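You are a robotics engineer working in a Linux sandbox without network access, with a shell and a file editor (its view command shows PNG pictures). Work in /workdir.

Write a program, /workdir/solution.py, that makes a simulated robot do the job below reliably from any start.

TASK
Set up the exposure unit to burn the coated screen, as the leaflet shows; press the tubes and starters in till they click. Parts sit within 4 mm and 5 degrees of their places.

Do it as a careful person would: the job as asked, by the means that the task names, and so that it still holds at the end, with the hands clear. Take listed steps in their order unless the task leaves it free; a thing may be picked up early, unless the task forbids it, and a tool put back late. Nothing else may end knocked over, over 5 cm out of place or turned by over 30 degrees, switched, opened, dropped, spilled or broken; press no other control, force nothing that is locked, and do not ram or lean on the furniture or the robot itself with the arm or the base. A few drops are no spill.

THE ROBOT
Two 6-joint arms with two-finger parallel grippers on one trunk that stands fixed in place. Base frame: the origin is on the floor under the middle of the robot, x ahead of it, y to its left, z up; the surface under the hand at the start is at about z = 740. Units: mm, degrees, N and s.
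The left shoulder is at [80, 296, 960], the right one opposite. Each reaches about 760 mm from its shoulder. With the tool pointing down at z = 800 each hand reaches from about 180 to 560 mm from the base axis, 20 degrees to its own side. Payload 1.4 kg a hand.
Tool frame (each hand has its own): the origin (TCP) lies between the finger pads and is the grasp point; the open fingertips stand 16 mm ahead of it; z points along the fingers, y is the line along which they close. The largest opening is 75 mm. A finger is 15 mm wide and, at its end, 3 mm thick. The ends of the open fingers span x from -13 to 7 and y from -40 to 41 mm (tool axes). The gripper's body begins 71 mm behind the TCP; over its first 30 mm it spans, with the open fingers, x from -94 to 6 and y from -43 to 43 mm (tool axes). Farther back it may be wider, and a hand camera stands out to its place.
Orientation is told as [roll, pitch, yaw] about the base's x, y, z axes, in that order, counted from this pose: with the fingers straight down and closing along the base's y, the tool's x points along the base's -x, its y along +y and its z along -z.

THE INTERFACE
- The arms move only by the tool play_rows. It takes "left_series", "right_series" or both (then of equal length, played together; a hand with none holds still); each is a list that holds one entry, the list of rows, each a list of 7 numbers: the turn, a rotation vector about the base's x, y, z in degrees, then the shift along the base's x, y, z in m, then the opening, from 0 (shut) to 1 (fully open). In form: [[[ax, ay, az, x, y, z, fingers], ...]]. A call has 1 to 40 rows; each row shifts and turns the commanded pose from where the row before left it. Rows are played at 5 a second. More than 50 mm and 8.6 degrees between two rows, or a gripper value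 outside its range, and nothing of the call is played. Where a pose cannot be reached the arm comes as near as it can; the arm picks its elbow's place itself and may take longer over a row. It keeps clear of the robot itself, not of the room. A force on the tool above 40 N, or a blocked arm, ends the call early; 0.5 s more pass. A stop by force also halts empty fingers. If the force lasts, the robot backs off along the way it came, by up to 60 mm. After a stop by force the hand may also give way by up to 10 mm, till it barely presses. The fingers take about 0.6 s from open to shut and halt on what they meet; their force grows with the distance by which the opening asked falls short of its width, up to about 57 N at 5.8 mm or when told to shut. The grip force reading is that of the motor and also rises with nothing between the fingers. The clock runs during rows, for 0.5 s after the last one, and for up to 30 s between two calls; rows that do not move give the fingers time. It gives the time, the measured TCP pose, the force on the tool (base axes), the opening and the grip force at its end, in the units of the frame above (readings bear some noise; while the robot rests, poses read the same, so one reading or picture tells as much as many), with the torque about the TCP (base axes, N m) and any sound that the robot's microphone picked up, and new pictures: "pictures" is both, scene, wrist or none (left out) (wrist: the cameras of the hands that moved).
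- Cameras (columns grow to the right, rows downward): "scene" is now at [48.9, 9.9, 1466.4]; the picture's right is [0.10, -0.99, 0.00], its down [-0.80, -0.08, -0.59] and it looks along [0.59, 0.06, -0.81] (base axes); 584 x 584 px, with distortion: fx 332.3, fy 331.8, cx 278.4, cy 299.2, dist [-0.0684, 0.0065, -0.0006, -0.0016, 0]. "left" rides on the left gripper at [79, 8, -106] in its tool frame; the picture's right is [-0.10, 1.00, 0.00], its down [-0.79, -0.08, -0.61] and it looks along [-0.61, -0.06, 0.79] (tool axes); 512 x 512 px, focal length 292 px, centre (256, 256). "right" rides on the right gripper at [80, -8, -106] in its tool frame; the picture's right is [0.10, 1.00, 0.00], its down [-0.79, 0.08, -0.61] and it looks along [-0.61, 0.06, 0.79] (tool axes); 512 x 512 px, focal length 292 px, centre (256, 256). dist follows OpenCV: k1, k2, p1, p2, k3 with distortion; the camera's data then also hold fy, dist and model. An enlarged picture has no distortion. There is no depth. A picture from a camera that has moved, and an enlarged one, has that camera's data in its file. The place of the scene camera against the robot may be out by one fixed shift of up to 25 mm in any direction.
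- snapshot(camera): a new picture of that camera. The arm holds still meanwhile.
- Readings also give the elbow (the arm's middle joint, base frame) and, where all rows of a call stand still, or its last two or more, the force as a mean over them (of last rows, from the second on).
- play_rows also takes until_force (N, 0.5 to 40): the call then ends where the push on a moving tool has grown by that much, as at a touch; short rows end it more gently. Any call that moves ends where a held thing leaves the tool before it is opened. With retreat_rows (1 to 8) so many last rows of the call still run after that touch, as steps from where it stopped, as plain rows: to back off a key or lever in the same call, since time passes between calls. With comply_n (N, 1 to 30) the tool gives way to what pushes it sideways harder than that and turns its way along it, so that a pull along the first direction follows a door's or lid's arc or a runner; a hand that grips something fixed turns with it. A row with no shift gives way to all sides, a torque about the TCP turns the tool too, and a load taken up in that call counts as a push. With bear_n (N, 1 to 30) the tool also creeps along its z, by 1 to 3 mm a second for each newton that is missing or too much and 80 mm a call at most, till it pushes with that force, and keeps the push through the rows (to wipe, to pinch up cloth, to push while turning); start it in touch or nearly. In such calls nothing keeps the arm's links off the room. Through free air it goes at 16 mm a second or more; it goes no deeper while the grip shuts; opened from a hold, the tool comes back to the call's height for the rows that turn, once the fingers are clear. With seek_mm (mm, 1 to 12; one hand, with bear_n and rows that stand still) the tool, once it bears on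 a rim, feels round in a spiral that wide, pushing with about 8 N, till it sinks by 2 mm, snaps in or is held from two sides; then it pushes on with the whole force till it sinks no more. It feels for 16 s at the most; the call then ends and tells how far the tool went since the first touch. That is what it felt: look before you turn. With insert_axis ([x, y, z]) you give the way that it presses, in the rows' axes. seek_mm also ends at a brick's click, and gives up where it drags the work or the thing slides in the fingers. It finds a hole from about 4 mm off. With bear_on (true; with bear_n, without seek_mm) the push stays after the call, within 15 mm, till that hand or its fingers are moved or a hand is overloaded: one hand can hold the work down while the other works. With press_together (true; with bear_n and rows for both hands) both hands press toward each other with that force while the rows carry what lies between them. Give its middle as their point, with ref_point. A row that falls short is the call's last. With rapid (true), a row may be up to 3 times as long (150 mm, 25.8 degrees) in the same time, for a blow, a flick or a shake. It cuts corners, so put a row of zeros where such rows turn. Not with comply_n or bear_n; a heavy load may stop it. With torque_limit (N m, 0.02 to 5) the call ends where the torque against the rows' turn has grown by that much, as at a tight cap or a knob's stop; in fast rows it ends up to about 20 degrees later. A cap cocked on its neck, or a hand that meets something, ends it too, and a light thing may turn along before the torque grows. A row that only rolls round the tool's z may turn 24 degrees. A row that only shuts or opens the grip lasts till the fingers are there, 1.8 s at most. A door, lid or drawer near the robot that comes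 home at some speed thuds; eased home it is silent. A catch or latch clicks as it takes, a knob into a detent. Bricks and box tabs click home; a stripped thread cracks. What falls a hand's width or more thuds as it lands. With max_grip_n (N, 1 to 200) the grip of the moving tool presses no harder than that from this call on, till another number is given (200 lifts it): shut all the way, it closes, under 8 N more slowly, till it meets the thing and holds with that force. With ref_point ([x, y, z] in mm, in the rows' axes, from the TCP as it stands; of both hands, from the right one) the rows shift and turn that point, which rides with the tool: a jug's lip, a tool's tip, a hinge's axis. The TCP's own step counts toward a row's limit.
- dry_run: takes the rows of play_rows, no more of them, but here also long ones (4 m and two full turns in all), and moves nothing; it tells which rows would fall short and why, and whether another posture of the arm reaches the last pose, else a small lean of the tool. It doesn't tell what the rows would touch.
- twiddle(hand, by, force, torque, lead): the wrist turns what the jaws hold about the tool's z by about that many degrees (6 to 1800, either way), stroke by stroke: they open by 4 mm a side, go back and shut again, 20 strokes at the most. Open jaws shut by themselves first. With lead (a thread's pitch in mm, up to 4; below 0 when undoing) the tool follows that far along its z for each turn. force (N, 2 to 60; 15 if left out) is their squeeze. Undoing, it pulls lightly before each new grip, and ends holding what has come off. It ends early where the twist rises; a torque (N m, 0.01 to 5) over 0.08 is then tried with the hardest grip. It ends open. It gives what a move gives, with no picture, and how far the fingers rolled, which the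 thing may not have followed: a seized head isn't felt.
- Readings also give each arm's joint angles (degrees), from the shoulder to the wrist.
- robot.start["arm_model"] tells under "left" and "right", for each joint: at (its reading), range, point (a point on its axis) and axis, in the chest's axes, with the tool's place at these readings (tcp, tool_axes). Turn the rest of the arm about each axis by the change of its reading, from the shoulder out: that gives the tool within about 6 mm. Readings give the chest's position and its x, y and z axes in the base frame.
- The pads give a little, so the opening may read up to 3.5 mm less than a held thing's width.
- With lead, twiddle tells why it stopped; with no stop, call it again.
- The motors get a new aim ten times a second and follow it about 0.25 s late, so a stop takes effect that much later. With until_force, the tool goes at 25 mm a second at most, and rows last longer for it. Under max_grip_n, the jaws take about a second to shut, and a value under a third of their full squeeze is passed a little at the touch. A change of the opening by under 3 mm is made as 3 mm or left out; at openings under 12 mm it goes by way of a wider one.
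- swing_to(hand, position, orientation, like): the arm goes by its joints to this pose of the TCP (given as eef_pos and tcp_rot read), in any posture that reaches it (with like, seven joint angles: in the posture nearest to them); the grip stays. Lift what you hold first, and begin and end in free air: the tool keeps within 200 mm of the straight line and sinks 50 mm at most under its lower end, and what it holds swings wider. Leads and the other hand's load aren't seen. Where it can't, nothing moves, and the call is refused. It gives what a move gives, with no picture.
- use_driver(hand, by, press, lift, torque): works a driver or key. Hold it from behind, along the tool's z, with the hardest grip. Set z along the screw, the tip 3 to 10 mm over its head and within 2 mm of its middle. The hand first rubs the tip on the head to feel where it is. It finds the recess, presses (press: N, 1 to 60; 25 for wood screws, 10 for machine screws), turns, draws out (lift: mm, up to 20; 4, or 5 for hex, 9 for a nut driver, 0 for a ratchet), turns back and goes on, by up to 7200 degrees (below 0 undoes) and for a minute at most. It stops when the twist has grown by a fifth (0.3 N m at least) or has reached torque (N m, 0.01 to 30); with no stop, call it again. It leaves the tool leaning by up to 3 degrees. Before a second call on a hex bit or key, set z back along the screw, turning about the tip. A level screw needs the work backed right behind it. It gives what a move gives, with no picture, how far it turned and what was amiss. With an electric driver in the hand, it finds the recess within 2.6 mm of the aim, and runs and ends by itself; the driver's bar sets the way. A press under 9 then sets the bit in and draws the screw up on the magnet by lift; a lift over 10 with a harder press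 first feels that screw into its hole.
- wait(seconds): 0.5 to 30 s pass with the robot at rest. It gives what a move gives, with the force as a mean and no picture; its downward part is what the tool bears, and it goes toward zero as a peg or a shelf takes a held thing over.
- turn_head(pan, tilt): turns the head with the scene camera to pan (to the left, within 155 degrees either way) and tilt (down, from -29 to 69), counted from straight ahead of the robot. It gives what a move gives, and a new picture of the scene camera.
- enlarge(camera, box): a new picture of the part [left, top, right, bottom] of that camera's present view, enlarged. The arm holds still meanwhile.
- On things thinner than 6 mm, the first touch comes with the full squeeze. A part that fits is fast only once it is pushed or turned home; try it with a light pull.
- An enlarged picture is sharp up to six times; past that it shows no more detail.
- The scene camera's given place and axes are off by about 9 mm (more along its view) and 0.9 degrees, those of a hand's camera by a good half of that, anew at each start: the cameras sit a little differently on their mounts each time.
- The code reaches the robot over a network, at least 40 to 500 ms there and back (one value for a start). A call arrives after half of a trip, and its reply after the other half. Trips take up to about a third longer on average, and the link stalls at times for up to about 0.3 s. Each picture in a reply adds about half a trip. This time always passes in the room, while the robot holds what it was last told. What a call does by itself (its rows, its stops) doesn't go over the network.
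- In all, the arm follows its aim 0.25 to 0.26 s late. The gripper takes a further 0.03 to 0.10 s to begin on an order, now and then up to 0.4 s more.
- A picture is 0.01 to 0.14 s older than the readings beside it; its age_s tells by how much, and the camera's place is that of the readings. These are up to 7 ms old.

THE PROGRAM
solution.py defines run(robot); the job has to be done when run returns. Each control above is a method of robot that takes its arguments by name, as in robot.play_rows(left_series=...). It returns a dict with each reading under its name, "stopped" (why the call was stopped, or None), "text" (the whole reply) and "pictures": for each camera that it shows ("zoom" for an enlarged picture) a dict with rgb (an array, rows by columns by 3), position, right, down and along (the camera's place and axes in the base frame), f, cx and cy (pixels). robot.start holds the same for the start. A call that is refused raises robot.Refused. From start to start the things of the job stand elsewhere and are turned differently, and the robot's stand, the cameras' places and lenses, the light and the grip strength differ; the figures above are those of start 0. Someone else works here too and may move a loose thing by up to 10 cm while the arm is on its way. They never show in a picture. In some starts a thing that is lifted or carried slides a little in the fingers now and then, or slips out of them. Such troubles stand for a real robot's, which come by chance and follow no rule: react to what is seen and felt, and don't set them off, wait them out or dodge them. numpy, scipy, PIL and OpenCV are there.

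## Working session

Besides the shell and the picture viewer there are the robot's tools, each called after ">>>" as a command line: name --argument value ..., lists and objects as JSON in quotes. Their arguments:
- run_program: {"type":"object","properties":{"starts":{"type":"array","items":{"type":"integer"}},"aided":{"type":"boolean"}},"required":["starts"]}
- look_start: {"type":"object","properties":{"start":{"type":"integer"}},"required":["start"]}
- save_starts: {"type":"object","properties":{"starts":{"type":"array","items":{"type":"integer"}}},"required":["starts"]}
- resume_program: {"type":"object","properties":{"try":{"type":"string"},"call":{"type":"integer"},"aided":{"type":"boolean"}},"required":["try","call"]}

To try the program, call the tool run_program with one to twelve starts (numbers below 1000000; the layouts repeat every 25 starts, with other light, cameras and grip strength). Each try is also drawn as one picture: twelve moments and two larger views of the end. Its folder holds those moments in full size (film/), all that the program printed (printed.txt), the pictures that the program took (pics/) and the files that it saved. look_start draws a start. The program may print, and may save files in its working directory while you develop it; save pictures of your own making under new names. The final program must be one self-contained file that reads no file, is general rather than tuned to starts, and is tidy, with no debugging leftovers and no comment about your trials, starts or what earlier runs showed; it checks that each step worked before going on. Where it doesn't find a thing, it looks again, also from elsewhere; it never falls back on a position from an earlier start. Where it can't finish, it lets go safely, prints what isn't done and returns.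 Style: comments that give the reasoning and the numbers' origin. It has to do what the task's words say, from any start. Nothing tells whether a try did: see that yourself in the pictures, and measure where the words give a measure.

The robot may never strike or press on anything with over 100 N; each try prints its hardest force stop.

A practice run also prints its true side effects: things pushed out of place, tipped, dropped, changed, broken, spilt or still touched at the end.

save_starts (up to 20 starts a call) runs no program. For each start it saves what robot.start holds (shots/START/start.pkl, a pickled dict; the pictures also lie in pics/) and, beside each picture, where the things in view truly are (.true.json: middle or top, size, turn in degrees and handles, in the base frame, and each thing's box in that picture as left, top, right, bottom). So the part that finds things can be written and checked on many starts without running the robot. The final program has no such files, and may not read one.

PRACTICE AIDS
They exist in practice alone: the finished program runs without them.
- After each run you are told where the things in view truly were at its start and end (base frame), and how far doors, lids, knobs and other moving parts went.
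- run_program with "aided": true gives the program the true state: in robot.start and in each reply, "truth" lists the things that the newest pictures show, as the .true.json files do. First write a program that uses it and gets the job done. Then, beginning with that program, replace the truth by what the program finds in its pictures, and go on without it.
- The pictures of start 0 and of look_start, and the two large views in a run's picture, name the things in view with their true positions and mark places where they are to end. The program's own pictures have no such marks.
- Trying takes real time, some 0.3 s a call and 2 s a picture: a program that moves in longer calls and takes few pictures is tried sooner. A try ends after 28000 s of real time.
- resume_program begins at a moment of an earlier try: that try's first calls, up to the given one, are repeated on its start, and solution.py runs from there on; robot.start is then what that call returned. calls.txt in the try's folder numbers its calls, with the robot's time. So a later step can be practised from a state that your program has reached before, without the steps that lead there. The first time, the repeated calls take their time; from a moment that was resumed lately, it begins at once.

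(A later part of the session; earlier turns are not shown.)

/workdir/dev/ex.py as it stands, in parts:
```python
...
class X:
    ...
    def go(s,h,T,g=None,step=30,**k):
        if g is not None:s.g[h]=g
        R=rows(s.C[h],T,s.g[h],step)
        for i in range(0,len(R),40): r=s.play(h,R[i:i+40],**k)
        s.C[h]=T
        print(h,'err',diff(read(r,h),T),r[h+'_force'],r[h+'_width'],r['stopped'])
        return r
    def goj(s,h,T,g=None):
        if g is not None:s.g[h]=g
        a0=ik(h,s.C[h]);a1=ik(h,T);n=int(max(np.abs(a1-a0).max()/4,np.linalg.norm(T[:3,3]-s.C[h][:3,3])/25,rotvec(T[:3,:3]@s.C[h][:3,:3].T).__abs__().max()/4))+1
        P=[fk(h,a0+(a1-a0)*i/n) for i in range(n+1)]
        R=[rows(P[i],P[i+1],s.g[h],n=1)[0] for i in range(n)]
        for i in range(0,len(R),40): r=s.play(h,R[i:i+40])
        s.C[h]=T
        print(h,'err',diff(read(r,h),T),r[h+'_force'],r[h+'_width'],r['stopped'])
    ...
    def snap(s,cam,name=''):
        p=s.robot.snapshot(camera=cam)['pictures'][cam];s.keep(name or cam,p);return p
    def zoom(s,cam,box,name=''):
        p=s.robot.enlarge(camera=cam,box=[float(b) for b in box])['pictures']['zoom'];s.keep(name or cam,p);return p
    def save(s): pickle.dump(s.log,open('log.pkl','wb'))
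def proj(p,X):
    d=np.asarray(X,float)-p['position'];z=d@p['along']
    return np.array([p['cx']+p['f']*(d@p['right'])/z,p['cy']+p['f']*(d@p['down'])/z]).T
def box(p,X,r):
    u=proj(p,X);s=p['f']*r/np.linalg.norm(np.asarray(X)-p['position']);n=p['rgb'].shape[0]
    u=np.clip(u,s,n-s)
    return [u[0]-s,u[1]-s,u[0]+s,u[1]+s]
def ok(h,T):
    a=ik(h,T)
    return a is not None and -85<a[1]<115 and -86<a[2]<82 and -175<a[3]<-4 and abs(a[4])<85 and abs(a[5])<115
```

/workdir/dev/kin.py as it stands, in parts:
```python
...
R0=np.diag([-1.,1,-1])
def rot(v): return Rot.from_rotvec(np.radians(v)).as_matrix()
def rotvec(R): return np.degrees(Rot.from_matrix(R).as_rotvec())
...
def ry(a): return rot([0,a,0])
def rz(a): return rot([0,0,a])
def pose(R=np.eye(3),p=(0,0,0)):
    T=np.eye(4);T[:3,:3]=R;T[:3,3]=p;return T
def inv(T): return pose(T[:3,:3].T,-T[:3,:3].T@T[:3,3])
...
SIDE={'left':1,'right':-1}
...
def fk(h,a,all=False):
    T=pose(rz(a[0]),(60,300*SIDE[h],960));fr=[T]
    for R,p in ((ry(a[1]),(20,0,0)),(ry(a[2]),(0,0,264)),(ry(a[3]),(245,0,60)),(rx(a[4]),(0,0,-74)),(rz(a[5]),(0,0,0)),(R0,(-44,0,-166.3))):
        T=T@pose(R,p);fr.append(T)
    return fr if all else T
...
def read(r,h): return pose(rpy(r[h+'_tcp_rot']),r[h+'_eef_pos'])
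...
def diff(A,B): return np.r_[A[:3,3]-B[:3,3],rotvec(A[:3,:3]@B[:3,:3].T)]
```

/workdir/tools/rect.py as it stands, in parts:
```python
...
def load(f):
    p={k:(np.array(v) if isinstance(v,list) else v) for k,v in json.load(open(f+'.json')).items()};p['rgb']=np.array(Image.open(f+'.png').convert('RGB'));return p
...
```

View /workdir/v/a.png

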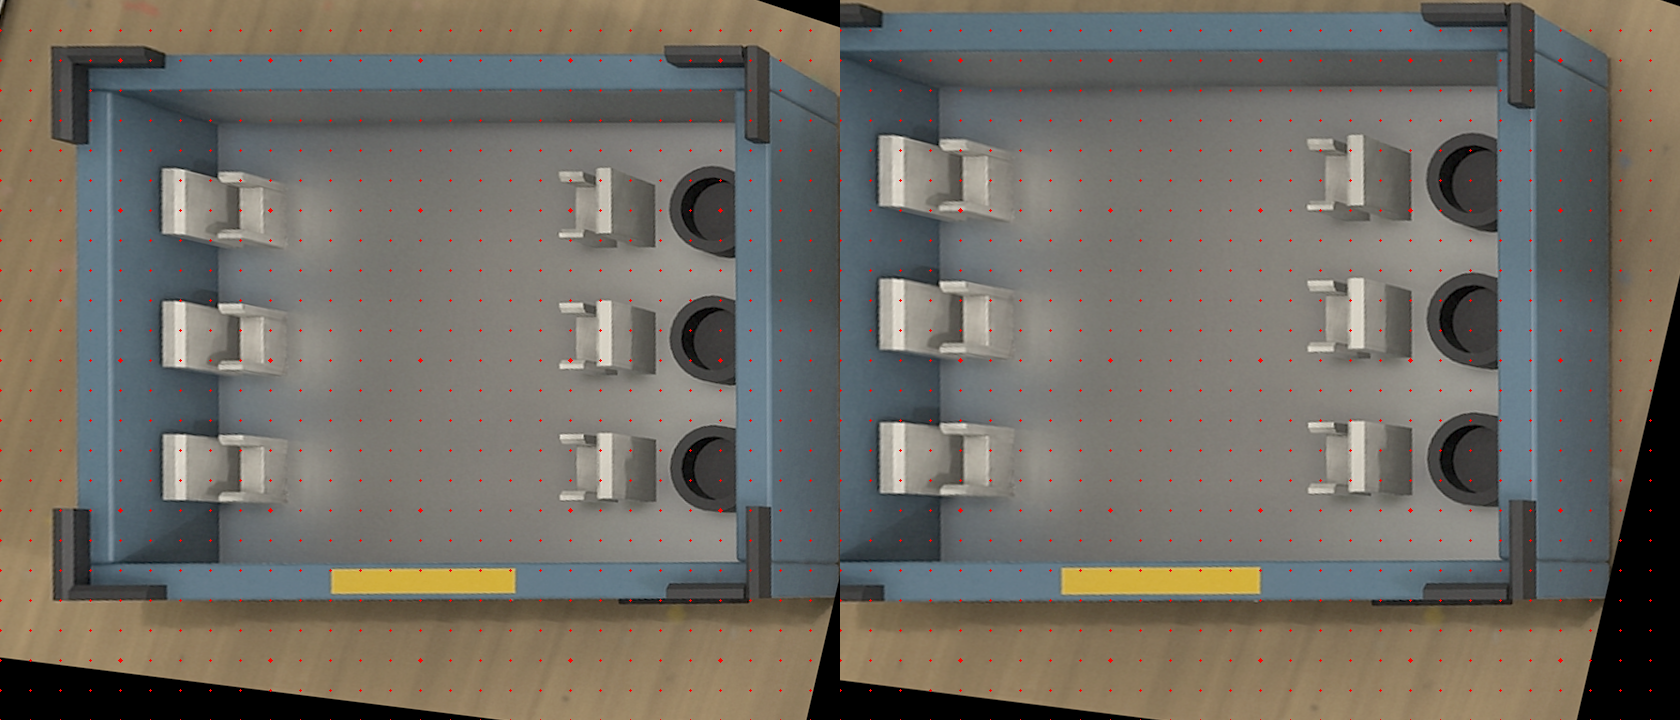

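```bash
cd /workdir; cat > dev/vis.py <<'EOF'
from kin import *
import cv2
from scipy.spatial import ConvexHull
from numpy.lib.stride_tricks import sliding_window_view

def unit(v): return v/np.linalg.norm(v,axis=-1,keepdims=True)
def apply(T,P): return np.asarray(P,float)@T[:3,:3].T+T[:3,3]
def twist(d): return pose(rot(d[3:]),d[:3])

# material: typical colour, spread of log brightness
MATERIALS={'wood':((150,122,78),.35),'blue':((62,95,122),.4),'black':((42,42,42),.35),'hole':((20,18,16),.3),
 'white':((185,182,170),.3),'floor':((135,132,128),.45),'yellow':((205,165,35),.3),'purple':((78,55,125),.35),
 'orange':((190,95,38),.3),'green':((45,115,62),.3),'lamp':((185,178,195),.3),'film':((175,175,178),.3),
 'beech':((160,125,75),.35),'steel':((85,85,85),.6),'mirror':((105,85,55),.5),'cap':((150,145,130),.6),'hand':((48,47,46),.4)}
MAT={n:i for i,n in enumerate(MATERIALS)}
TONE=np.array([[1/3,1/3,1/3],[1,-1,0],[0,1,-1]],np.float32)
def tone(rgb): return np.log(np.asarray(rgb,np.float32)+12)@TONE.T
MEAN=np.array([tone(c) for c,_ in MATERIALS.values()])
SPREAD=np.array([(s,.07,.1) for _,s in MATERIALS.values()])

def block(x0,x1,y0,y1,z0,z1): return np.array([(x,y,z) for x in(x0,x1) for y in(y0,y1) for z in(z0,z1)],float)
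def lathe(profile,x=0,y=0,n=24):
    a=np.arange(n)*2*np.pi/n
    return np.vstack([np.c_[x+r*np.cos(a),y+r*np.sin(a),np.full(n,z)] for r,z in profile])

class Model:
    """Convex solids, each (points, material[, False if its edges are not to be used])."""
    def __init__(self,solids):
        self.solids=[];E=[];N=[];base=0
        for points,material,*rest in solids:
            hull=ConvexHull(points)
            eq=hull.equations
            same=np.abs(eq[:,None]-eq[None]).max(2)<1e-4
            first=same.argmax(1)
            centre=(points.min(0)+points.max(0))/2
            self.solids.append((eq[np.unique(first)],MAT[material],centre,np.linalg.norm(points-centre,axis=1).max()))
            if not rest:
                for i,(simplex,near) in enumerate(zip(hull.simplices,hull.neighbors)):
                    for k,j in enumerate(near):
                        if i<j and not same[i,j]:
                            E.append(np.delete(simplex,k)+base);N.append((eq[i,:3],eq[j,:3]))
            base+=len(points)
        self.points=np.vstack([s[0] for s in solids])
        self.edges=np.array(E).reshape(-1,2);self.normals=np.array(N).reshape(-1,2,3)
        self.centres=np.array([s[2] for s in self.solids]);self.radii=np.array([s[3] for s in self.solids])

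def cast(bodies,rays):
    """bodies: (model, pose in camera). rays: unit vectors. -> depth, material, normal"""
    depth=np.full(len(rays),np.inf);material=np.zeros(len(rays),int);normal=np.zeros((len(rays),3))
    for model,T in bodies:
        R=T[:3,:3];o=-R.T@T[:3,3];d=rays@R
        c=model.centres-o
        near=(c*c).sum(1)[:,None]-(c@d.T)**2<model.radii[:,None]**2
        for k in np.flatnonzero(near.any(1)):
            planes,m=model.solids[k][:2];i=np.flatnonzero(near[k])
            den=d[i]@planes[:,:3].T
            t=-(planes[:,:3]@o+planes[:,3])/np.where(np.abs(den)<1e-9,1e-9,den)
            enter=np.where(den<=-1e-9,t,-np.inf);face=enter.argmax(1);t0=enter.max(1)
            hit=(t0<np.where(den>-1e-9,t,np.inf).min(1))&(t0>0)&(t0<depth[i])
            i=i[hit];depth[i]=t0[hit];material[i]=m;normal[i]=planes[face[hit],:3]@R.T
    return depth,material,normal

class View:
    def __init__(self,p,T=None):
        rgb=p['rgb'];self.f=p['f'];self.c=np.array([p['cx'],p['cy']])-.5;self.size=rgb.shape[0]
        if 'dist' in p:
            K=np.array([[p['f'],0,self.c[0]],[0,p['fy'],self.c[1]],[0,0,1]]);K2=K.copy();K2[1,1]=p['f']
            rgb=cv2.undistort(rgb,K,np.array(p['dist'],float),None,K2)
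        self.rgb=rgb;self.smooth=cv2.GaussianBlur(rgb.astype(np.float32),(0,0),.8)
        U,_,V=np.linalg.svd(np.c_[p['right'],p['down'],p['along']])
        self.given=pose(U@V,p['position']);self.T=self.given if T is None else T
        self.maps={}
    def pix(self,P): return self.c+self.f*P[...,:2]/np.maximum(P[...,2:],1)
    def ray(self,u): return unit(np.c_[(u-self.c)/self.f,np.ones(len(u))])
    def project(self,P): return self.pix(apply(inv(self.T),P))

    def samples(self,model,T,others=(),gap=5,margin=3):
        """Visible edge points of model at world pose T."""
        toCam=inv(self.T);M=toCam@T
        eye=inv(M)[:3,3];A,B=model.points[model.edges[:,0]],model.points[model.edges[:,1]]
        facing=np.einsum('ekj,ej->ek',model.normals,eye-A)>0
        sharp=(model.normals[:,0]*model.normals[:,1]).sum(1)<.9
        a,b=apply(M,A),apply(M,B)
        use=np.flatnonzero(((facing.sum(1)==1)|(facing.all(1)&sharp))&(np.maximum(a[:,2],b[:,2])>25))
        length=np.minimum(np.linalg.norm(self.pix(a[use])-self.pix(b[use]),axis=1),1500)/gap
        count=np.diff(np.floor(np.r_[0,np.cumsum(length)]+.5)).astype(int)
        e=np.repeat(use,count);t=(np.arange(len(e))-np.repeat(np.cumsum(count)-count,count)+.5)/np.repeat(count,count)
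        P=a[e]+(b[e]-a[e])*t[:,None];u=self.pix(P)
        keep=(P[:,2]>25)&(u>margin).all(1)&(u<self.size-1-margin).all(1)
        e,t,P,u=e[keep],t[keep],P[keep],u[keep]
        along=unit(self.pix(P+unit(b[e]-a[e])*.1)-u+1e-12);n=np.c_[-along[:,1],along[:,0]]
        bodies=[(model,M)]+[(m,toCam@W) for m,W in others]
        keep=cast(bodies,unit(P))[0]>np.linalg.norm(P,axis=1)-.5
        e,t,P,u,n=e[keep],t[keep],P[keep],u[keep],n[keep]
        _,m,nor=cast(bodies,self.ray(np.vstack([u+1.5*n,u-1.5*n])))
        k=len(e);m1,m2=m[:k],m[k:]
        keep=(m1!=m2)|((nor[:k]*nor[k:]).sum(1)<.9)
        flip=np.where(m1<m2,-1,1)
        s=dict(e=e,t=t,P=A[e]+(B[e]-A[e])*t[:,None],u=u,n=n*flip[:,None],m1=np.maximum(m1,m2),m2=np.minimum(m1,m2))
        s={k:v[keep] for k,v in s.items()}
        s['w']=PAIR_WEIGHT[s['m1'],s['m2']]
        return s

    def profile(self,s,u,reach):
        """Edge strength along each sample's normal at -reach..reach px, and the sub-pixel place of each peak."""
        steps=np.arange(-reach-3,reach+4,dtype=np.float32);n=s['n'];tang=np.c_[n[:,1],-n[:,0]]
        I=0
        for k in(-1.5,0,1.5):
            q=((u+k*tang)[:,None]+steps[None,:,None]*n[:,None]).astype(np.float32)
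            I=I+cv2.remap(self.smooth,q,None,cv2.INTER_LINEAR,borderMode=cv2.BORDER_REPLICATE)/3
        g=np.linalg.norm(I[:,4:-2]-I[:,2:-4],axis=2) # one too few each side is padded below
        G=np.linalg.norm(I[:,2:]-I[:,:-2],axis=2);lo,hi=G[:,1:-3],G[:,3:-1]
        peak=(g>=lo)&(g>hi)
        place=steps[3:-3]+np.where(peak,.5*(lo-hi)/np.minimum(lo-2*g+hi,-1e-6),0)
        F=tone(I);jump=F[:,5:-1]-F[:,1:-5]
        strength=np.tanh(g/(I[:,3:-3].mean(2)+25)/.16)
        return strength*agreement(jump,s['m1'],s['m2'])*peak,place

    def response(self,scale,m1,m2,k):
        key=(scale,m1,m2,k)
        if key not in self.maps:
            if scale not in self.maps:
                small=cv2.resize(self.smooth,None,fx=1/scale,fy=1/scale,interpolation=cv2.INTER_AREA)
                F=tone(small);self.maps[scale]=[cv2.Sobel(F,-1,i,1-i)/4 for i in(1,0)]
            if (scale,m1,m2) not in self.maps:
                self.maps[scale,m1,m2]=[G@PAIR_AXIS[m1,m2] for G in self.maps[scale]]
            gx,gy=self.maps[scale,m1,m2];a=k*2*np.pi/BINS
            g=gx*np.float32(np.cos(a))+gy*np.float32(np.sin(a));cross=np.abs(gy*np.float32(np.cos(a))-gx*np.float32(np.sin(a)))
            if not SIGNED[m1,m2]: g=np.abs(g)
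            r=np.clip((g-1.2*cross)/PAIR_FULL[m1,m2],0,1)
            self.maps[key]=cv2.blur(cv2.dilate(r,np.ones((3,3),np.uint8)),(3,3))*.7+.3*r
        return self.maps[key]

BINS=24
_mu=MEAN[:,None]-MEAN[None];_var=SPREAD[:,None]**2+SPREAD[None]**2
CONTRAST=np.sqrt((_mu**2/_var).sum(2))
SIGNED=CONTRAST>1.3
PAIR_WEIGHT=np.clip(CONTRAST/3,.3,1)
PAIR_AXIS=np.where(SIGNED[...,None],_mu/_var/np.maximum(CONTRAST,1e-6)[...,None]**2,[1,0,0]).astype(np.float32)
PAIR_FULL=np.where(SIGNED,.4,.25).astype(np.float32)
def agreement(jump,m1,m2):
    sd=np.sqrt(_var[m1,m2])[:,None];mu=_mu[m1,m2][:,None]/sd;z=jump/sd
    cos=(z*mu).sum(2)/(np.linalg.norm(z,axis=2)*np.linalg.norm(mu,axis=2)+1e-6)
    return np.where(SIGNED[m1,m2][:,None],np.clip((cos-.15)/.5,0,1),1)

def jacobian(view,T,P,K):
    """d pixel / d twist; the twist acts in the world frame K: T -> K twist K^-1 T."""
    W=apply(T,P);toCam=inv(view.T);C=apply(toCam,W);Rk=toCam[:3,:3]@K[:3,:3]
    arm=(W-K[:3,3])@K[:3,:3]
    D=np.concatenate([np.broadcast_to(np.eye(3),(len(P),3,3)),np.radians(1)*np.cross(np.eye(3)[None],arm[:,None])],1)@Rk.T
    J=view.f*(D[...,:2]-D[...,2:]*(C[:,:2]/C[:,2:])[:,None])/C[:,2,None,None]
    return view.pix(C),J.transpose(0,2,1)
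def moved(T,K,d): return K@twist(d)@inv(K)@T
def offset(T,T0,K):
    D=inv(K)@T@inv(T0)@K;return np.r_[D[:3,3],rotvec(D[:3,:3])]

def search(view,model,T,K,sigma,others=(),tries=120,keep=4,scale=None):
    s=view.samples(model,T,others,gap=6)
    if len(s['u'])<12: return []
    i=np.linspace(0,len(s['u'])-1,min(len(s['u']),220)).astype(int);s={k:v[i] for k,v in s.items()}
    u,J=jacobian(view,T,s['P'],K);J=J*sigma;Jm=J.mean(0);C=Jm@Jm.T+np.eye(2)*.5;gain=Jm.T@np.linalg.inv(C)
    free=np.eye(6)-gain@Jm
    bend=np.sqrt((np.einsum('ni,nij->nj',s['n'],J@free)**2).sum(1).mean())
    span=2.7*np.sqrt(np.diag(C).max())
    scale=scale or int(np.clip(np.ceil(max(span/30,bend/2.5)),2,5))
    r=int(min(span/scale+1,45))
    bins=np.round(np.arctan2(s['n'][:,1],s['n'][:,0])*BINS/2/np.pi).astype(int)%BINS
    keys,which=np.unique(np.c_[s['m1'],s['m2'],bins],axis=0,return_inverse=True)
    maps=np.stack([view.response(scale,*k) for k in keys]);n=maps.shape[1]
    windows=sliding_window_view(np.pad(maps,((0,0),(2*r+1,2*r+1),(2*r+1,2*r+1)),constant_values=.25),(2*r+1,2*r+1),axis=(1,2))
    shifts=np.stack(np.meshgrid(np.arange(-r,r+1),np.arange(-r,r+1)),-1)*scale
    penalty=.006*np.einsum('abi,ij,abj->ab',shifts,np.linalg.inv(C),shifts)
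    w=(s['w']/s['w'].sum()).astype(np.float32);rng=np.random.default_rng(0);found=[]
    def trial(z):
        H=moved(T,K,z*sigma);q=view.project(apply(H,s['P']))
        cell=np.clip(np.round((q+.5)/scale-.5).astype(int),-r-1,n+r)+r+1
        score=np.tensordot(w,windows[which.ravel(),cell[:,1],cell[:,0]],1)-penalty-.006*z@z
        b=np.unravel_index(score.argmax(),score.shape)
        found.append((score[b],z,shifts[b],q+shifts[b]))
    tries=int(np.clip(tries*(bend/scale/2)**2,4,tries))
    for k in range(tries): trial(free@rng.normal(size=6)*1.2*(k>0))
    for k in range(tries//2):
        trial(sorted(found,key=lambda f:-f[0])[k%3][1]+free@rng.normal(size=6)*.4)
    out=[];seen=[]
    for score,z,shift,q in sorted(found,key=lambda f:-f[0]):
        if any(np.abs(q-p).max()<3*scale for p in seen): continue
        seen.append(q);d=(z+gain@shift)*sigma
        for _ in range(2):
            p,Jq=jacobian(view,moved(T,K,d),s['P'],K);A=(Jq*sigma).reshape(-1,6)
            d=d+sigma*np.linalg.solve(A.T@A+np.eye(6)*len(q)*.05,A.T@(q-p).ravel())
        out.append((score,moved(T,K,d),scale))
        if len(out)==keep: break
    return out

class Fit: pass
def refine(view,model,T,T0,K,sigma,others=(),reaches=(8,4,3),gap=5):
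    fit=Fit();fit.T=T;fit.score=0;fit.n=0;fit.info=np.zeros((6,6))
    for reach in reaches:
        s=view.samples(model,T,others,gap)
        if len(s['u'])<12: return fit
        r,place=view.profile(s,s['u'],reach);u0=s['u']
        for tol in np.geomspace(reach/1.6,max(reach/5,.7),5):
            u,J=jacobian(view,T,s['P'],K);J=np.einsum('ni,nij->nj',s['n'],J)*sigma
            miss=place-((u-u0)*s['n']).sum(1)[:,None]
            like=r*np.exp(-.5*(miss/tol)**2);b=like.argmax(1);i=np.arange(len(b))
            w=like[i,b]*s['w'];e=miss[i,b]
            W=w/(tol*tol*4)
            H=J.T@(J*W[:,None]);z=offset(T,T0,K)/sigma
            d=np.linalg.solve(H+np.eye(6),J.T@(W*e)-z)
            T=moved(T0,K,(z+d)*sigma)
    fit.T=T;fit.n=len(w);fit.score=(r*np.exp(-.5*(miss/1.2)**2)).max(1)@s['w']/s['w'].sum();fit.info=H/np.outer(sigma,sigma)
    fit.s=s;fit.w=w;fit.target=u0+place[i,b][:,None]*s['n'];fit.off=np.linalg.norm(z+d);fit.like=like[i,b]
    return fit

def locate(view,model,T,K,sigma,others=(),keep=3):
    sigma=np.asarray(sigma,float)
    fits=[refine(view,model,H,T,K,sigma,others,(2*scale+1,4),gap=7) for _,H,scale in search(view,model,T,K,sigma,others,keep=keep)]
    best=max(fits,key=lambda f:f.score,default=None)
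    return refine(view,model,best.T if best else T,T,K,sigma,others,(4,3))

def draw(view,fit,zoom=2,gamma=.75):
    im=cv2.resize((255*(view.rgb/255.)**gamma).astype(np.uint8),None,fx=zoom,fy=zoom,interpolation=cv2.INTER_CUBIC)
    for f in (fit if isinstance(fit,list) else [fit]):
        if not f.n: continue
        for u,l in zip(view.project(apply(f.T,f.s['P'])),f.like):
            cv2.circle(im,tuple(int(x*16) for x in((u+.5)*zoom-.5)),16,(0,255,0) if l>.4 else (255,0,0),-1,shift=4)
    f=fit[0] if isinstance(fit,list) else fit
    cv2.putText(im,'%.2f n%d'%(f.score,f.n),(5,20),0,.6,(255,255,0),2)
    return im
EOF
cat > dev/pm.py <<'EOF'
# parametric models, for measuring only
from vis import *
def prism(axis,a0,a1,section):
    """section: (u,z) points; extruded along x (axis 0) or y (axis 1)"""
    return np.array([(a,u,z) if axis==0 else (u,a,z) for a in(a0,a1) for u,z in section],float)
P={}
P['case']=dict(a=114,b=90,t=12,h=56,fl=10,gx=80,gy=60,gt=5,gc=3,gz=4,gh=65,yx=30,y0=88,y1=80,
  pitch=43,xc=-22,cd=59,cw=4,cb=20,co=11.5,ci=8.5,ch=34,cc=2,cz=3,sd=69,st=6,sw=11.5,sh=40,sc=3,sz=3,
  kx=76,kr=15.5,kh=24,kt=15.4,ki=11.5)
def case(a,b,t,h,fl,gx,gy,gt,gc,gz,gh,yx,y0,y1,pitch,xc,cd,cw,cb,co,ci,ch,cc,cz,sd,st,sw,sh,sc,sz,kx,kr,kh,kt,ki):
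    S=[(block(-a+t,a-t,-b+t,b-t,0,fl),'floor',False),(block(-yx,yx,-y0,-y1,h,h+.2),'yellow')]
    for s in(-1,1):
        S+=[(block(-a,a,s*b,s*(b-t),0,fl),'blue'),(block(-a,a,s*b,s*(b-t),fl,h),'blue'),(block(s*a,s*(a-t),-b+t,b-t,0,fl),'blue'),(block(s*a,s*(a-t),-b+t,b-t,fl,h),'blue')]
        for r in(-1,1):
            sec=lambda o,q:[(q*o,h),(q*(o-gt),h),(q*(o-gt),gh-gz),(q*(o-gt+gc),gh),(q*o,gh)]
            S+=[(prism(0,s*gx,s*a,sec(b,r)),'black'),(prism(1,r*gy,r*b,sec(a,s)),'black')]
        for y in(-pitch,0,pitch):
            x=xc+s*cd
            S.append((block(x-cw,x+cw,y-ci,y+ci,fl,cb),'white'))
            for r in(-1,1): S.append((prism(0,x-cw,x+cw,[(y+r*co,fl),(y+r*ci,fl),(y+r*ci,ch-cz),(y+r*(ci+cc),ch),(y+r*co,ch)]),'white'))
            x=xc+s*sd
            S.append((prism(1,y-sw,y+sw,[(x,fl),(x+s*st,fl),(x+s*st,sh),(x+s*sc,sh),(x,sh-sz)]),'white'))
    for y in(-pitch,0,pitch):
        S+=[(lathe([(kr,fl),(kr,kh)],kx,y),'black'),(lathe([(ki,kh),(ki,kh+.05)],kx,y),'hole')]
    return S
EOF
cat > tools/cal.py <<'EOF'
import sys,pickle,time,json,os;sys.path.insert(0,'/workdir/dev')
from pm import *
import pm
from PIL import Image
L=pickle.load(open('runs/007_start0/log.pkl','rb'));TR=pickle.load(open('runs/007_start0/truth.pkl','rb'))
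def truth(name,k=0):
    t=[t for t in TR if t['name'].endswith(name)][k]
    return pose(rz(t['yaw']),(*t['centre'][:2],t['foot_top_z'][0]))
def sheet(ims,cols,f='v/a.png'):
    n=max(i.shape[0] for i in ims);M=np.zeros((n*((len(ims)+cols-1)//cols),n*cols,3),np.uint8)
    for k,i in enumerate(ims): M[k//cols*n:k//cols*n+i.shape[0],k%cols*n:k%cols*n+i.shape[1]]=i
    Image.fromarray(M).save(f)
def bundle(name,par,views,poses,fixed,rounds=((8,5),(5,4),(4,3),(3,),(3,)),prior=2.):
    build=getattr(pm,name);keys=[k for k in par if k not in fixed]
    for reaches in rounds:
        m=Model(build(**par));dV=np.stack([(np.vstack([s[0] for s in build(**{**par,k:par[k]+.01})])-m.points)/.01 for k in keys],-1)
        H=np.eye(len(keys))/prior**2;g=np.zeros(len(keys));fits=[]
        for i,v in enumerate(views):
            f=refine(v,m,poses[i],poses[i],poses[i],np.array([10,10,10,5,5,5.]),reaches=reaches,gap=4);fits.append(f)
            if f.n==0: continue
            poses[i]=f.T;s=f.s
            u,J=jacobian(v,f.T,s['P'],f.T);J=np.einsum('ni,nij->nj',s['n'],J)
            r,place=v.profile(s,u,reaches[0]);like=r*np.exp(-.5*(place/(reaches[0]/2.2))**2);b=like.argmax(1);ii=np.arange(len(b));e=place[ii,b];w=like[ii,b]*s['w']/8
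            D=dV[m.edges[s['e'],0]]*(1-s['t'])[:,None,None]+dV[m.edges[s['e'],1]]*s['t'][:,None,None]
            A=np.einsum('nj,njk->nk',J[:,:3],D)
            Hp=np.linalg.inv(J.T@(J*w[:,None])+np.eye(6)*1e-3);B=A.T@(J*w[:,None])
            H+=A.T@(A*w[:,None])-B@Hp@B.T;g+=A.T@(w*e)-B@Hp@(J.T@(w*e))
        d=np.linalg.solve(H,g)
        for k,x in zip(keys,d): par[k]=float(par[k]+x)
    sd=np.sqrt(np.diag(np.linalg.inv(H)))
    print(', '.join('%s=%.2f(%.2f)'%(k,par[k],s) for k,s in zip(keys,sd)));print([round(f.score,2) for f in fits])
    return fits
def first(name,par,names,T):
    m=Model(getattr(pm,name)(**par));views=[];poses=[];fits=[]
    for e in L:
        if e['name'] in names:
            v=View(e['pic']);h='left' if np.linalg.norm(e['pic']['position']-np.array(e['read']['left_eef_pos']))<140 else 'right'
            K=read(e['read'],h)@pose(p=(0,0,-40));t=time.time()
            f=locate(v,m,T,K,[5,5,5,3,3,3]);views.append(v);poses.append(f.T);fits.append(f)
            print(e['name'],'%.2f'%f.score,f.n,offset(f.T,T,K),'%.2fs'%(time.time()-t))
    return views,poses,fits
if __name__=='__main__':
    views,poses,fits=first('case',P['case'],['case','case_full','socket_full','clip_full'],truth('case'))
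    sheet([draw(v,f,1.5) for v,f in zip(views,fits)][1:8:2],2)
EOF
python3 tools/cal.py
```

```text
case_full 0.52 1288 [-5.06 -0.01  8.75  2.67 -0.05 -0.91] 0.24s
case 0.46 2212 [-4.88 -0.64  8.76  2.56 -0.1  -0.91] 0.26s
case_full 0.56 1231 [-13.3   -0.7   14.78  -2.24  -1.3   -1.06] 0.21s
case 0.30 2020 [-4.76 -0.27 -5.71 -1.9   0.3  -1.95] 0.25s
case_full 0.54 1346 [-11.23  -0.71  11.91  -1.53   2.69  -2.92] 0.22s
case 0.47 2141 [-11.02  -0.99  11.78  -1.65   2.66  -2.94] 0.24s
case_full 0.56 1355 [-9.76 -1.21  9.03  2.44  1.18 -2.34] 0.18s
case 0.46 2057 [-8.24 -1.52 10.66  1.7   1.13 -2.15] 0.24s
case_full 0.62 1413 [-1.76 -2.16  6.39  1.72  0.05 -0.27] 0.20s
case 0.54 2438 [-1.09 -2.16  5.98  1.71 -0.14 -0.2 ] 0.23s
socket_full 0.49 1480 [-4.97 -1.96  7.31  2.43 -0.18 -1.92] 0.15s
socket_full 0.49 1331 [-13.97  -1.3   10.09  -3.11   0.12  -1.28] 0.17s
socket_full 0.61 1584 [-10.89   2.25   9.73  -0.51   2.64  -2.11] 0.18s
socket_full 0.56 1433 [-13.38  -3.3   10.16  -2.15  -2.13  -1.04] 0.18s
clip_full 0.48 1612 [-7.15 -0.24  8.34  2.63 -0.16 -1.81] 0.17s
clip_full 0.44 1263 [-4.95  1.55 -1.58 -2.3   0.97 -1.72] 0.14s
clip_full 0.48 1256 [-2.49 -1.84  2.81 -1.72 -1.93 -1.39] 0.16s
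```

View /workdir/v/a.png

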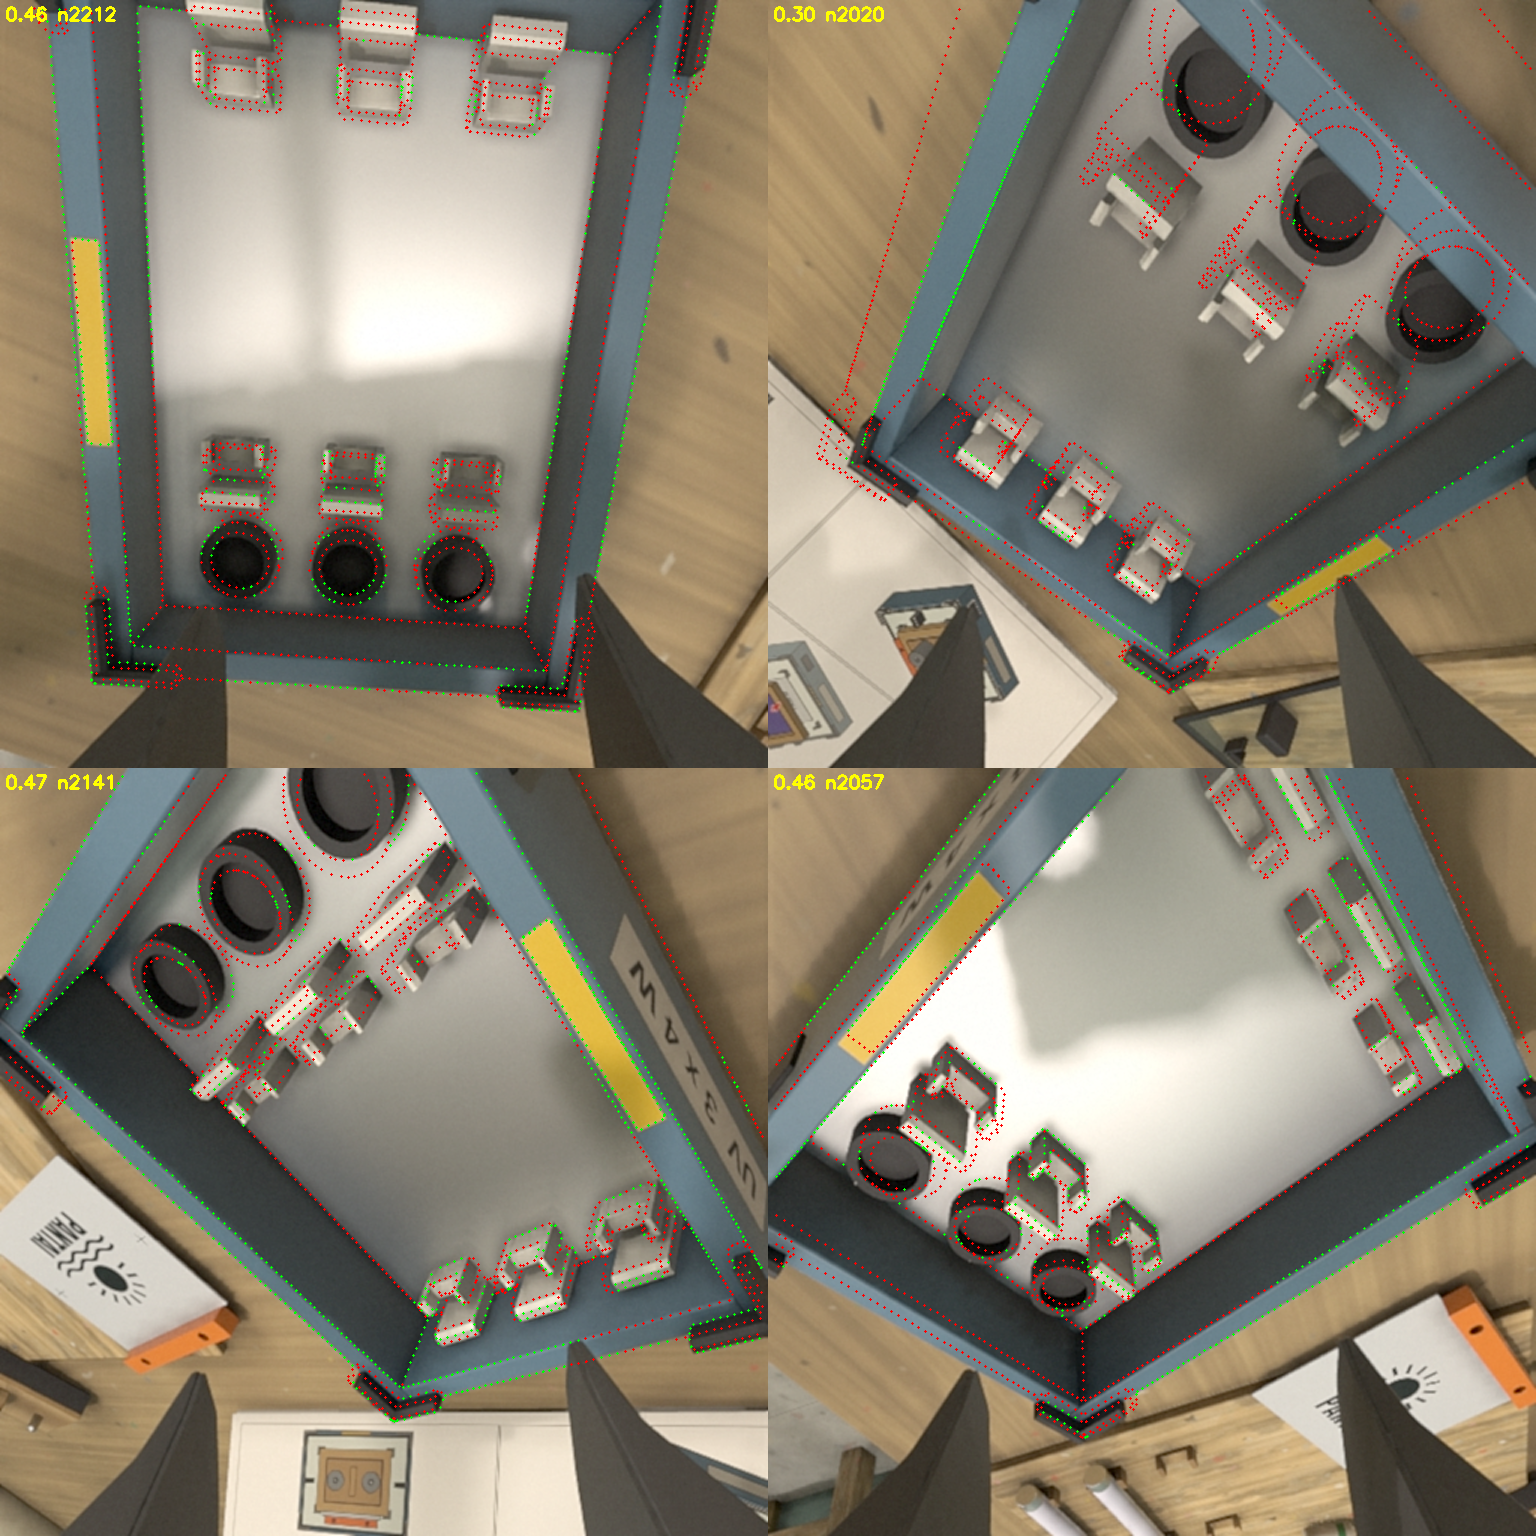

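```bash
cd /workdir; cat > tools/cal1.py <<'EOF'
from cal import *
par=P['case']
views,poses,fits=first('case',par,['case_full','socket_full','clip_full'],truth('case'))
zs=[View(e['pic']) for e in L if e['name'] in('case','socket','clip')]
bundle('case',par,views,poses,['a','h','kt'],rounds=[(6,4)]*6)
views+=zs;poses+=[p.copy() for p in poses]
fits=bundle('case',par,views,poses,['a','h','kt'],rounds=[(8,5)]*4+[(4,3)]*4)
pickle.dump((par,poses),open('dev/case_cal.pkl','wb'))
sheet([draw(views[i],fits[i],1.5) for i in(14,17,19,22)],2)
EOF
python3 tools/cal1.py | tail -4
```

```text
b=90.11(0.09), t=11.32(0.06), fl=8.51(0.18), gx=84.44(0.23), gy=60.51(0.21), gt=4.60(0.09), gc=1.88(0.17), gz=2.60(0.31), gh=65.80(0.16), yx=30.09(0.23), y0=88.70(0.14), y1=80.26(0.13), pitch=45.30(0.09), xc=-24.03(0.10), cd=58.40(0.13), cw=4.00(0.12), cb=20.11(0.40), co=11.29(0.15), ci=8.64(0.18), ch=30.23(0.42), cc=2.69(0.30), cz=1.70(0.75), sd=69.90(0.17), st=5.94(0.23), sw=11.06(0.14), sh=38.26(0.26), sc=2.02(0.27), sz=2.49(0.49), kx=78.08(0.12), kr=15.06(0.10), kh=20.43(0.26), ki=11.10(0.12)
[np.float64(0.64), np.float64(0.7), np.float64(0.69), np.float64(0.66), np.float64(0.71), np.float64(0.61), np.float64(0.63), np.float64(0.74), np.float64(0.69), np.float64(0.58), np.float64(0.45), np.float64(0.55)]
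b=90.03(0.05), t=11.60(0.03), fl=8.08(0.10), gx=84.33(0.14), gy=60.26(0.10), gt=4.71(0.05), gc=1.90(0.10), gz=2.16(0.21), gh=65.62(0.12), yx=30.12(0.13), y0=88.40(0.08), y1=80.11(0.08), pitch=45.20(0.04), xc=-24.08(0.04), cd=58.13(0.05), cw=3.97(0.04), cb=19.94(0.17), co=11.30(0.06), ci=8.20(0.06), ch=30.05(0.16), cc=3.13(0.09), cz=1.65(0.26), sd=69.65(0.06), st=6.14(0.07), sw=11.09(0.05), sh=37.49(0.11), sc=1.99(0.08), sz=2.25(0.17), kx=78.19(0.05), kr=15.01(0.03), kh=20.99(0.10), ki=11.04(0.03)
[np.float64(0.64), np.float64(0.72), np.float64(0.7), np.float64(0.67), np.float64(0.73), np.float64(0.64), np.float64(0.63), np.float64(0.75), np.float64(0.71), np.float64(0.59), np.float64(0.41), np.float64(0.5), np.float64(0.64), np.float64(0.65), np.float64(0.68), np.float64(0.64), np.float64(0.71), np.float64(0.57), np.float64(0.55), np.float64(0.68), np.float64(0.72), np.float64(0.73), np.float64(0.51), np.float64(0.68)]
```

View /workdir/v/a.png

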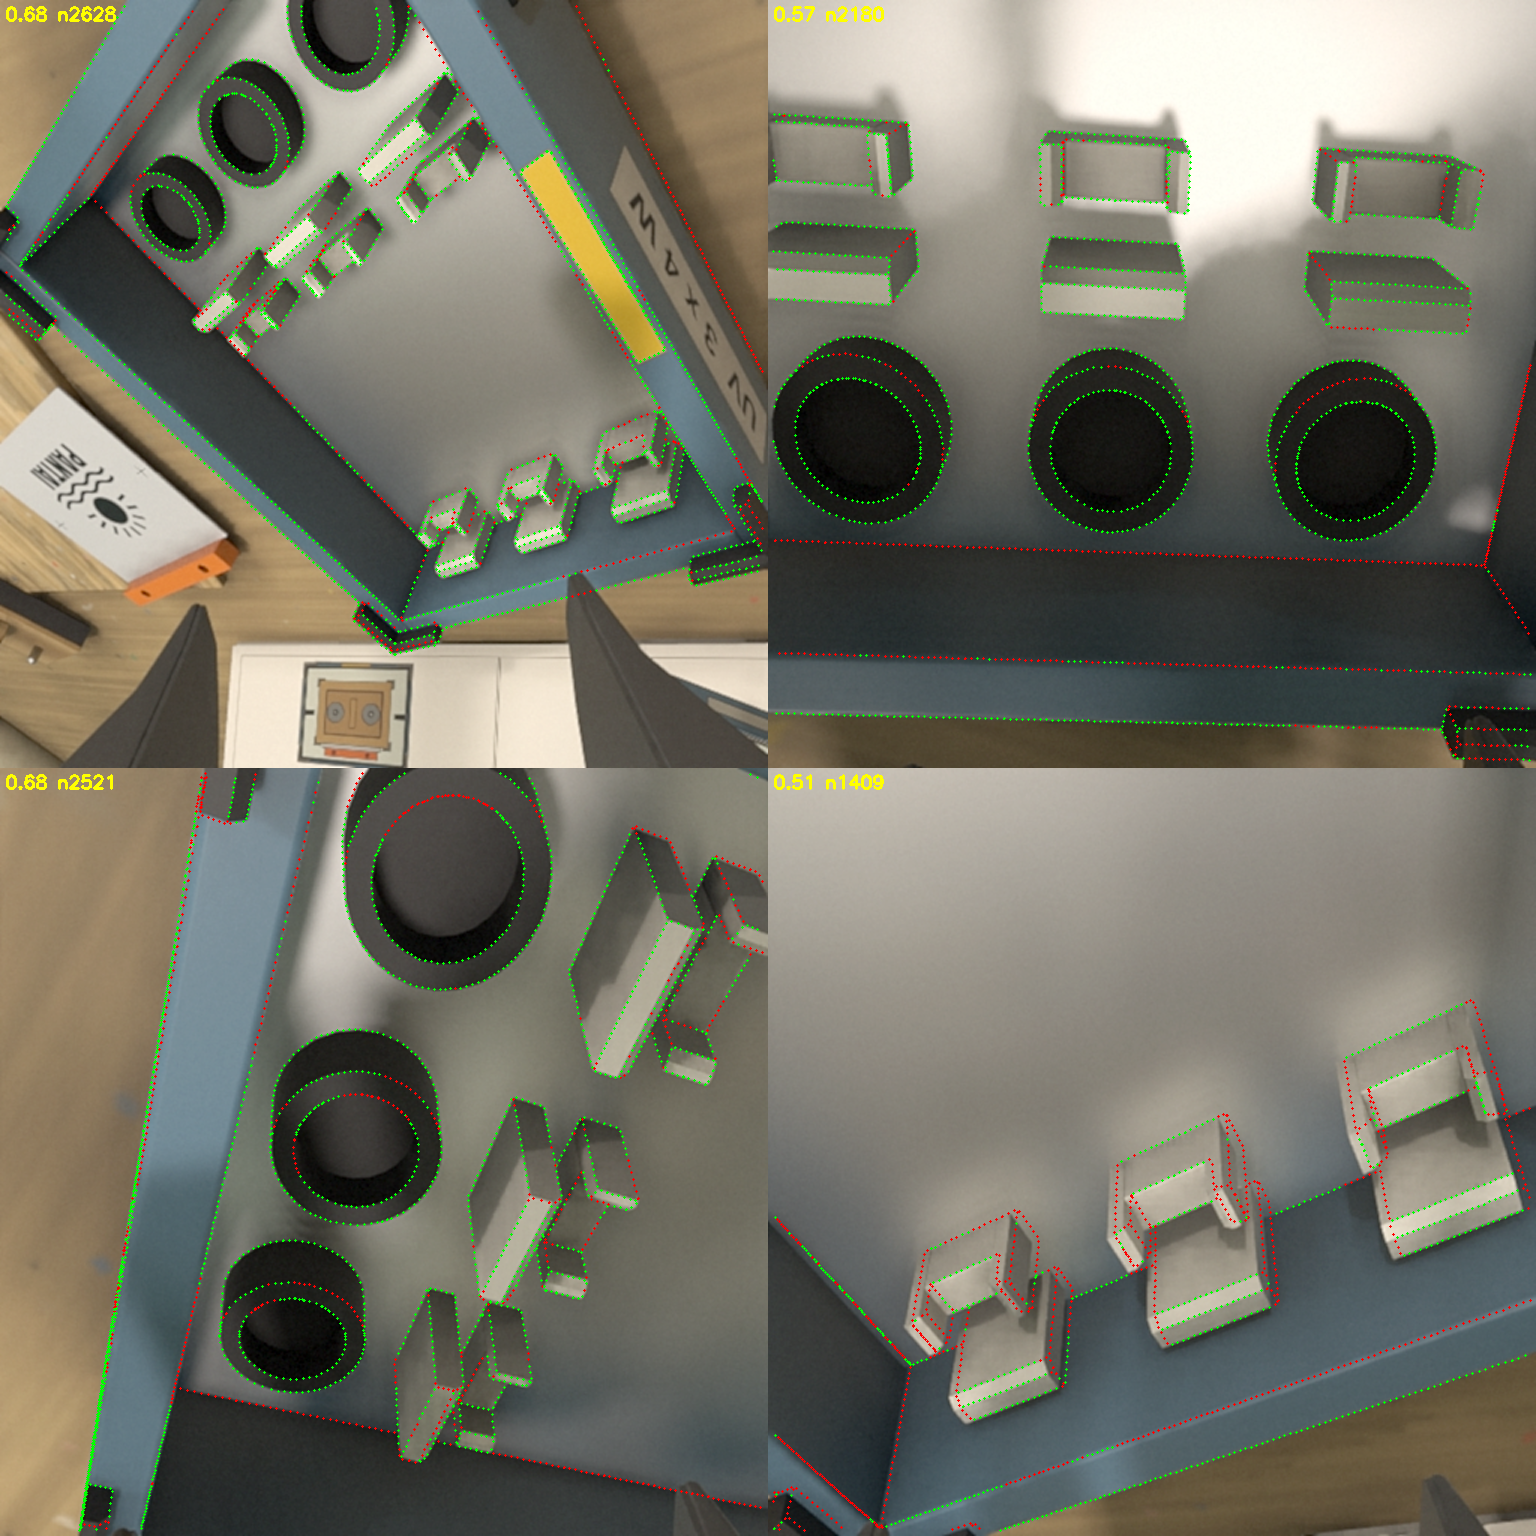

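```bash
cd /workdir; cat > tools/top.py <<'EOF'
from cal import *
ims=[]
for s in (7,4):
    d=pickle.load(open(f'shots/{s}/start.pkl','rb'));v=View(d['pictures']['scene'])
    X,Y=np.meshgrid(np.arange(1200,-100,-3.),np.arange(1200,-1200,-3.),indexing='ij')
    u=v.project(np.stack([X,Y,X*0+740],-1)).astype(np.float32);im=cv2.remap(v.rgb,u,None,cv2.INTER_LINEAR)
    for x in range(0,1200,200):
        for y in range(-1000,1200,200): cv2.circle(im,((1200-y)//3,(1200-x)//3),3 if y==0 else 2,(255,0,0),-1)
    ims.append(im)
Image.fromarray(np.hstack(ims)).save('v/a.png')
EOF
python3 tools/top.py
```

```text
(no output)
```

View /workdir/v/a.png

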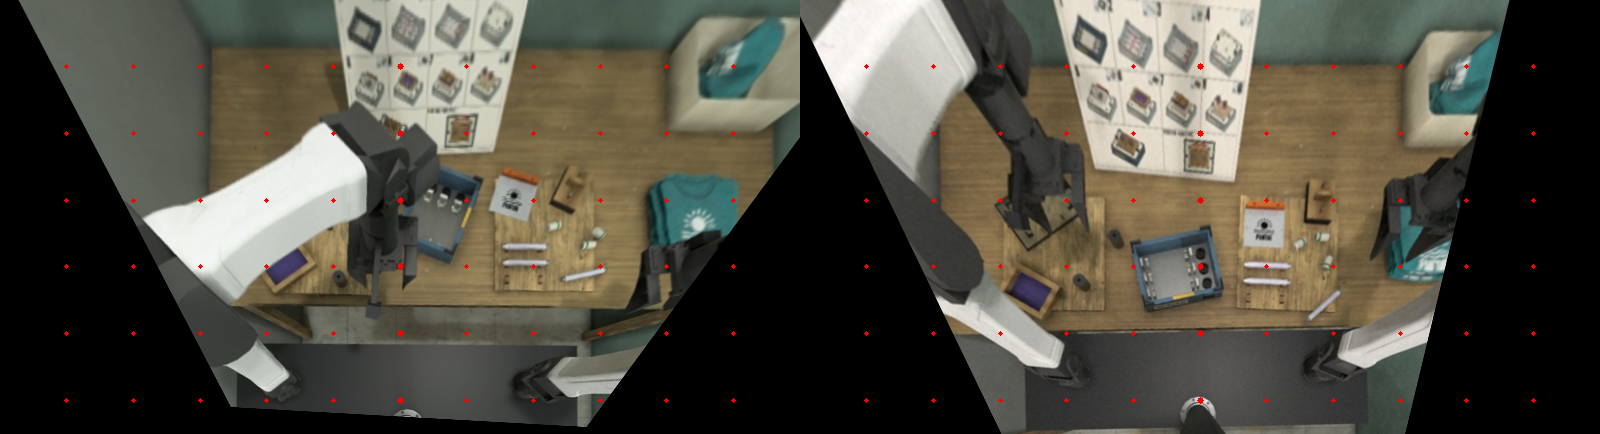

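```bash
cd /workdir
cat > solution.py <<'EOF'
import sys
sys.path.insert(0,'/workdir/dev')
from ex import *
import builtins,ex
ex.print=lambda *a,**k:None
def run(robot):
    x=X(robot)
    park={h:fk(h,[12*SIDE[h],-15,-20,-10,0,0]) for h in SIDE}
    for h in SIDE: x.goj(h,park[h])
    r=robot.turn_head(pan=robot.start['head pan, tilt'][0],tilt=58);p=r['pictures']['scene'];x.keep('scene',p)
    truth=r['truth'];pickle.dump(truth,open('truth.pkl','wb'))
    for i in range(4):
        for j in range(2):
            l=i*(584-190)/3;t=160+j*120
            x.zoom('scene',[l,t,l+190,t+190],'tile')
    RAD=dict(case=160,plate=150,positive=100,screen=105,pad=85,weight=60,tube=85,starter=60)
    things=[t for t in truth if t['name'].split()[-1] in RAD]
    for k,t in enumerate(things):
        n=t['name'].split()[-1]
        from vis import View
        u=proj(p,t['centre']);d=(u-[p['cx'],p['cy']])/p['f'];u=np.array([p['cx'],p['cy']])+p['f']*d*(1+p['dist'][0]*(d@d)+p['dist'][1]*(d@d)**2)
        s=p['f']*RAD[n]/((np.array(t['centre'])-p['position'])@p['along']);u=np.clip(u,s,584-s)
        x.zoom('scene',[u[0]-s,u[1]-s,u[0]+s,u[1]+s],'z_'+n);x.log[-1]['truth']=t
    rng=np.random.default_rng(int(things[0]['centre'][0]))
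    for h in SIDE:
        T=pose(R0,(400,120*SIDE[h],930));x.goj(h,T)
        for g in(1,.3,0):
            x.go(h,T,g);x.go(h,T,g)
            if g!=.3: x.snap(h,'finger_full')
            x.zoom(h,[140,130,380,370],'finger');x.log[-1]['hand']=h
        x.g[h]=.6
        for t in things:
            n=t['name'].split()[-1]
            if n!='case' and (t['centre'][1]>0)!=(h=='left'): continue
            for rep in range(4 if n=='case' else 1):
              for tr in range(300):
                R=rz(rng.uniform(-150,150))@ry(rng.normal()*tr/6)@R0
                c=np.array(t['centre'])+[*rng.normal(size=2)*(25 if n=='case' else 1),0]
                T=pose(R,c+R@[-22,0,-75])
                low=min((T@[*q,1])[2] for q in((0,40,16),(0,-40,16),(-97,70,-55),(-97,-70,-55),(90,0,-98)))
                U=T.copy();U[2,3]+=60
                if ok(h,T) and ok(h,U) and low>815 and (T@[-44,0,-200,1])[1]<things[0]['centre'][1]+480:
                    V=x.C[h].copy();V[2,3]=max(V[2,3],890)
                    if ok(h,V): x.go(h,V)
                    x.goj(h,U);x.go(h,T,step=20);q=x.snap(h,'h_'+n);x.log[-1].update(truth=t,hand=h,cmd=T)
                    if n in('weight','starter','pad'): x.zoom(h,box(q,t['centre'],RAD[n]),'hz_'+n);x.log[-1].update(truth=t,hand=h)
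                    break
        x.goj(h,park[h])
    x.save()
EOF
```

```text
(no output)
```

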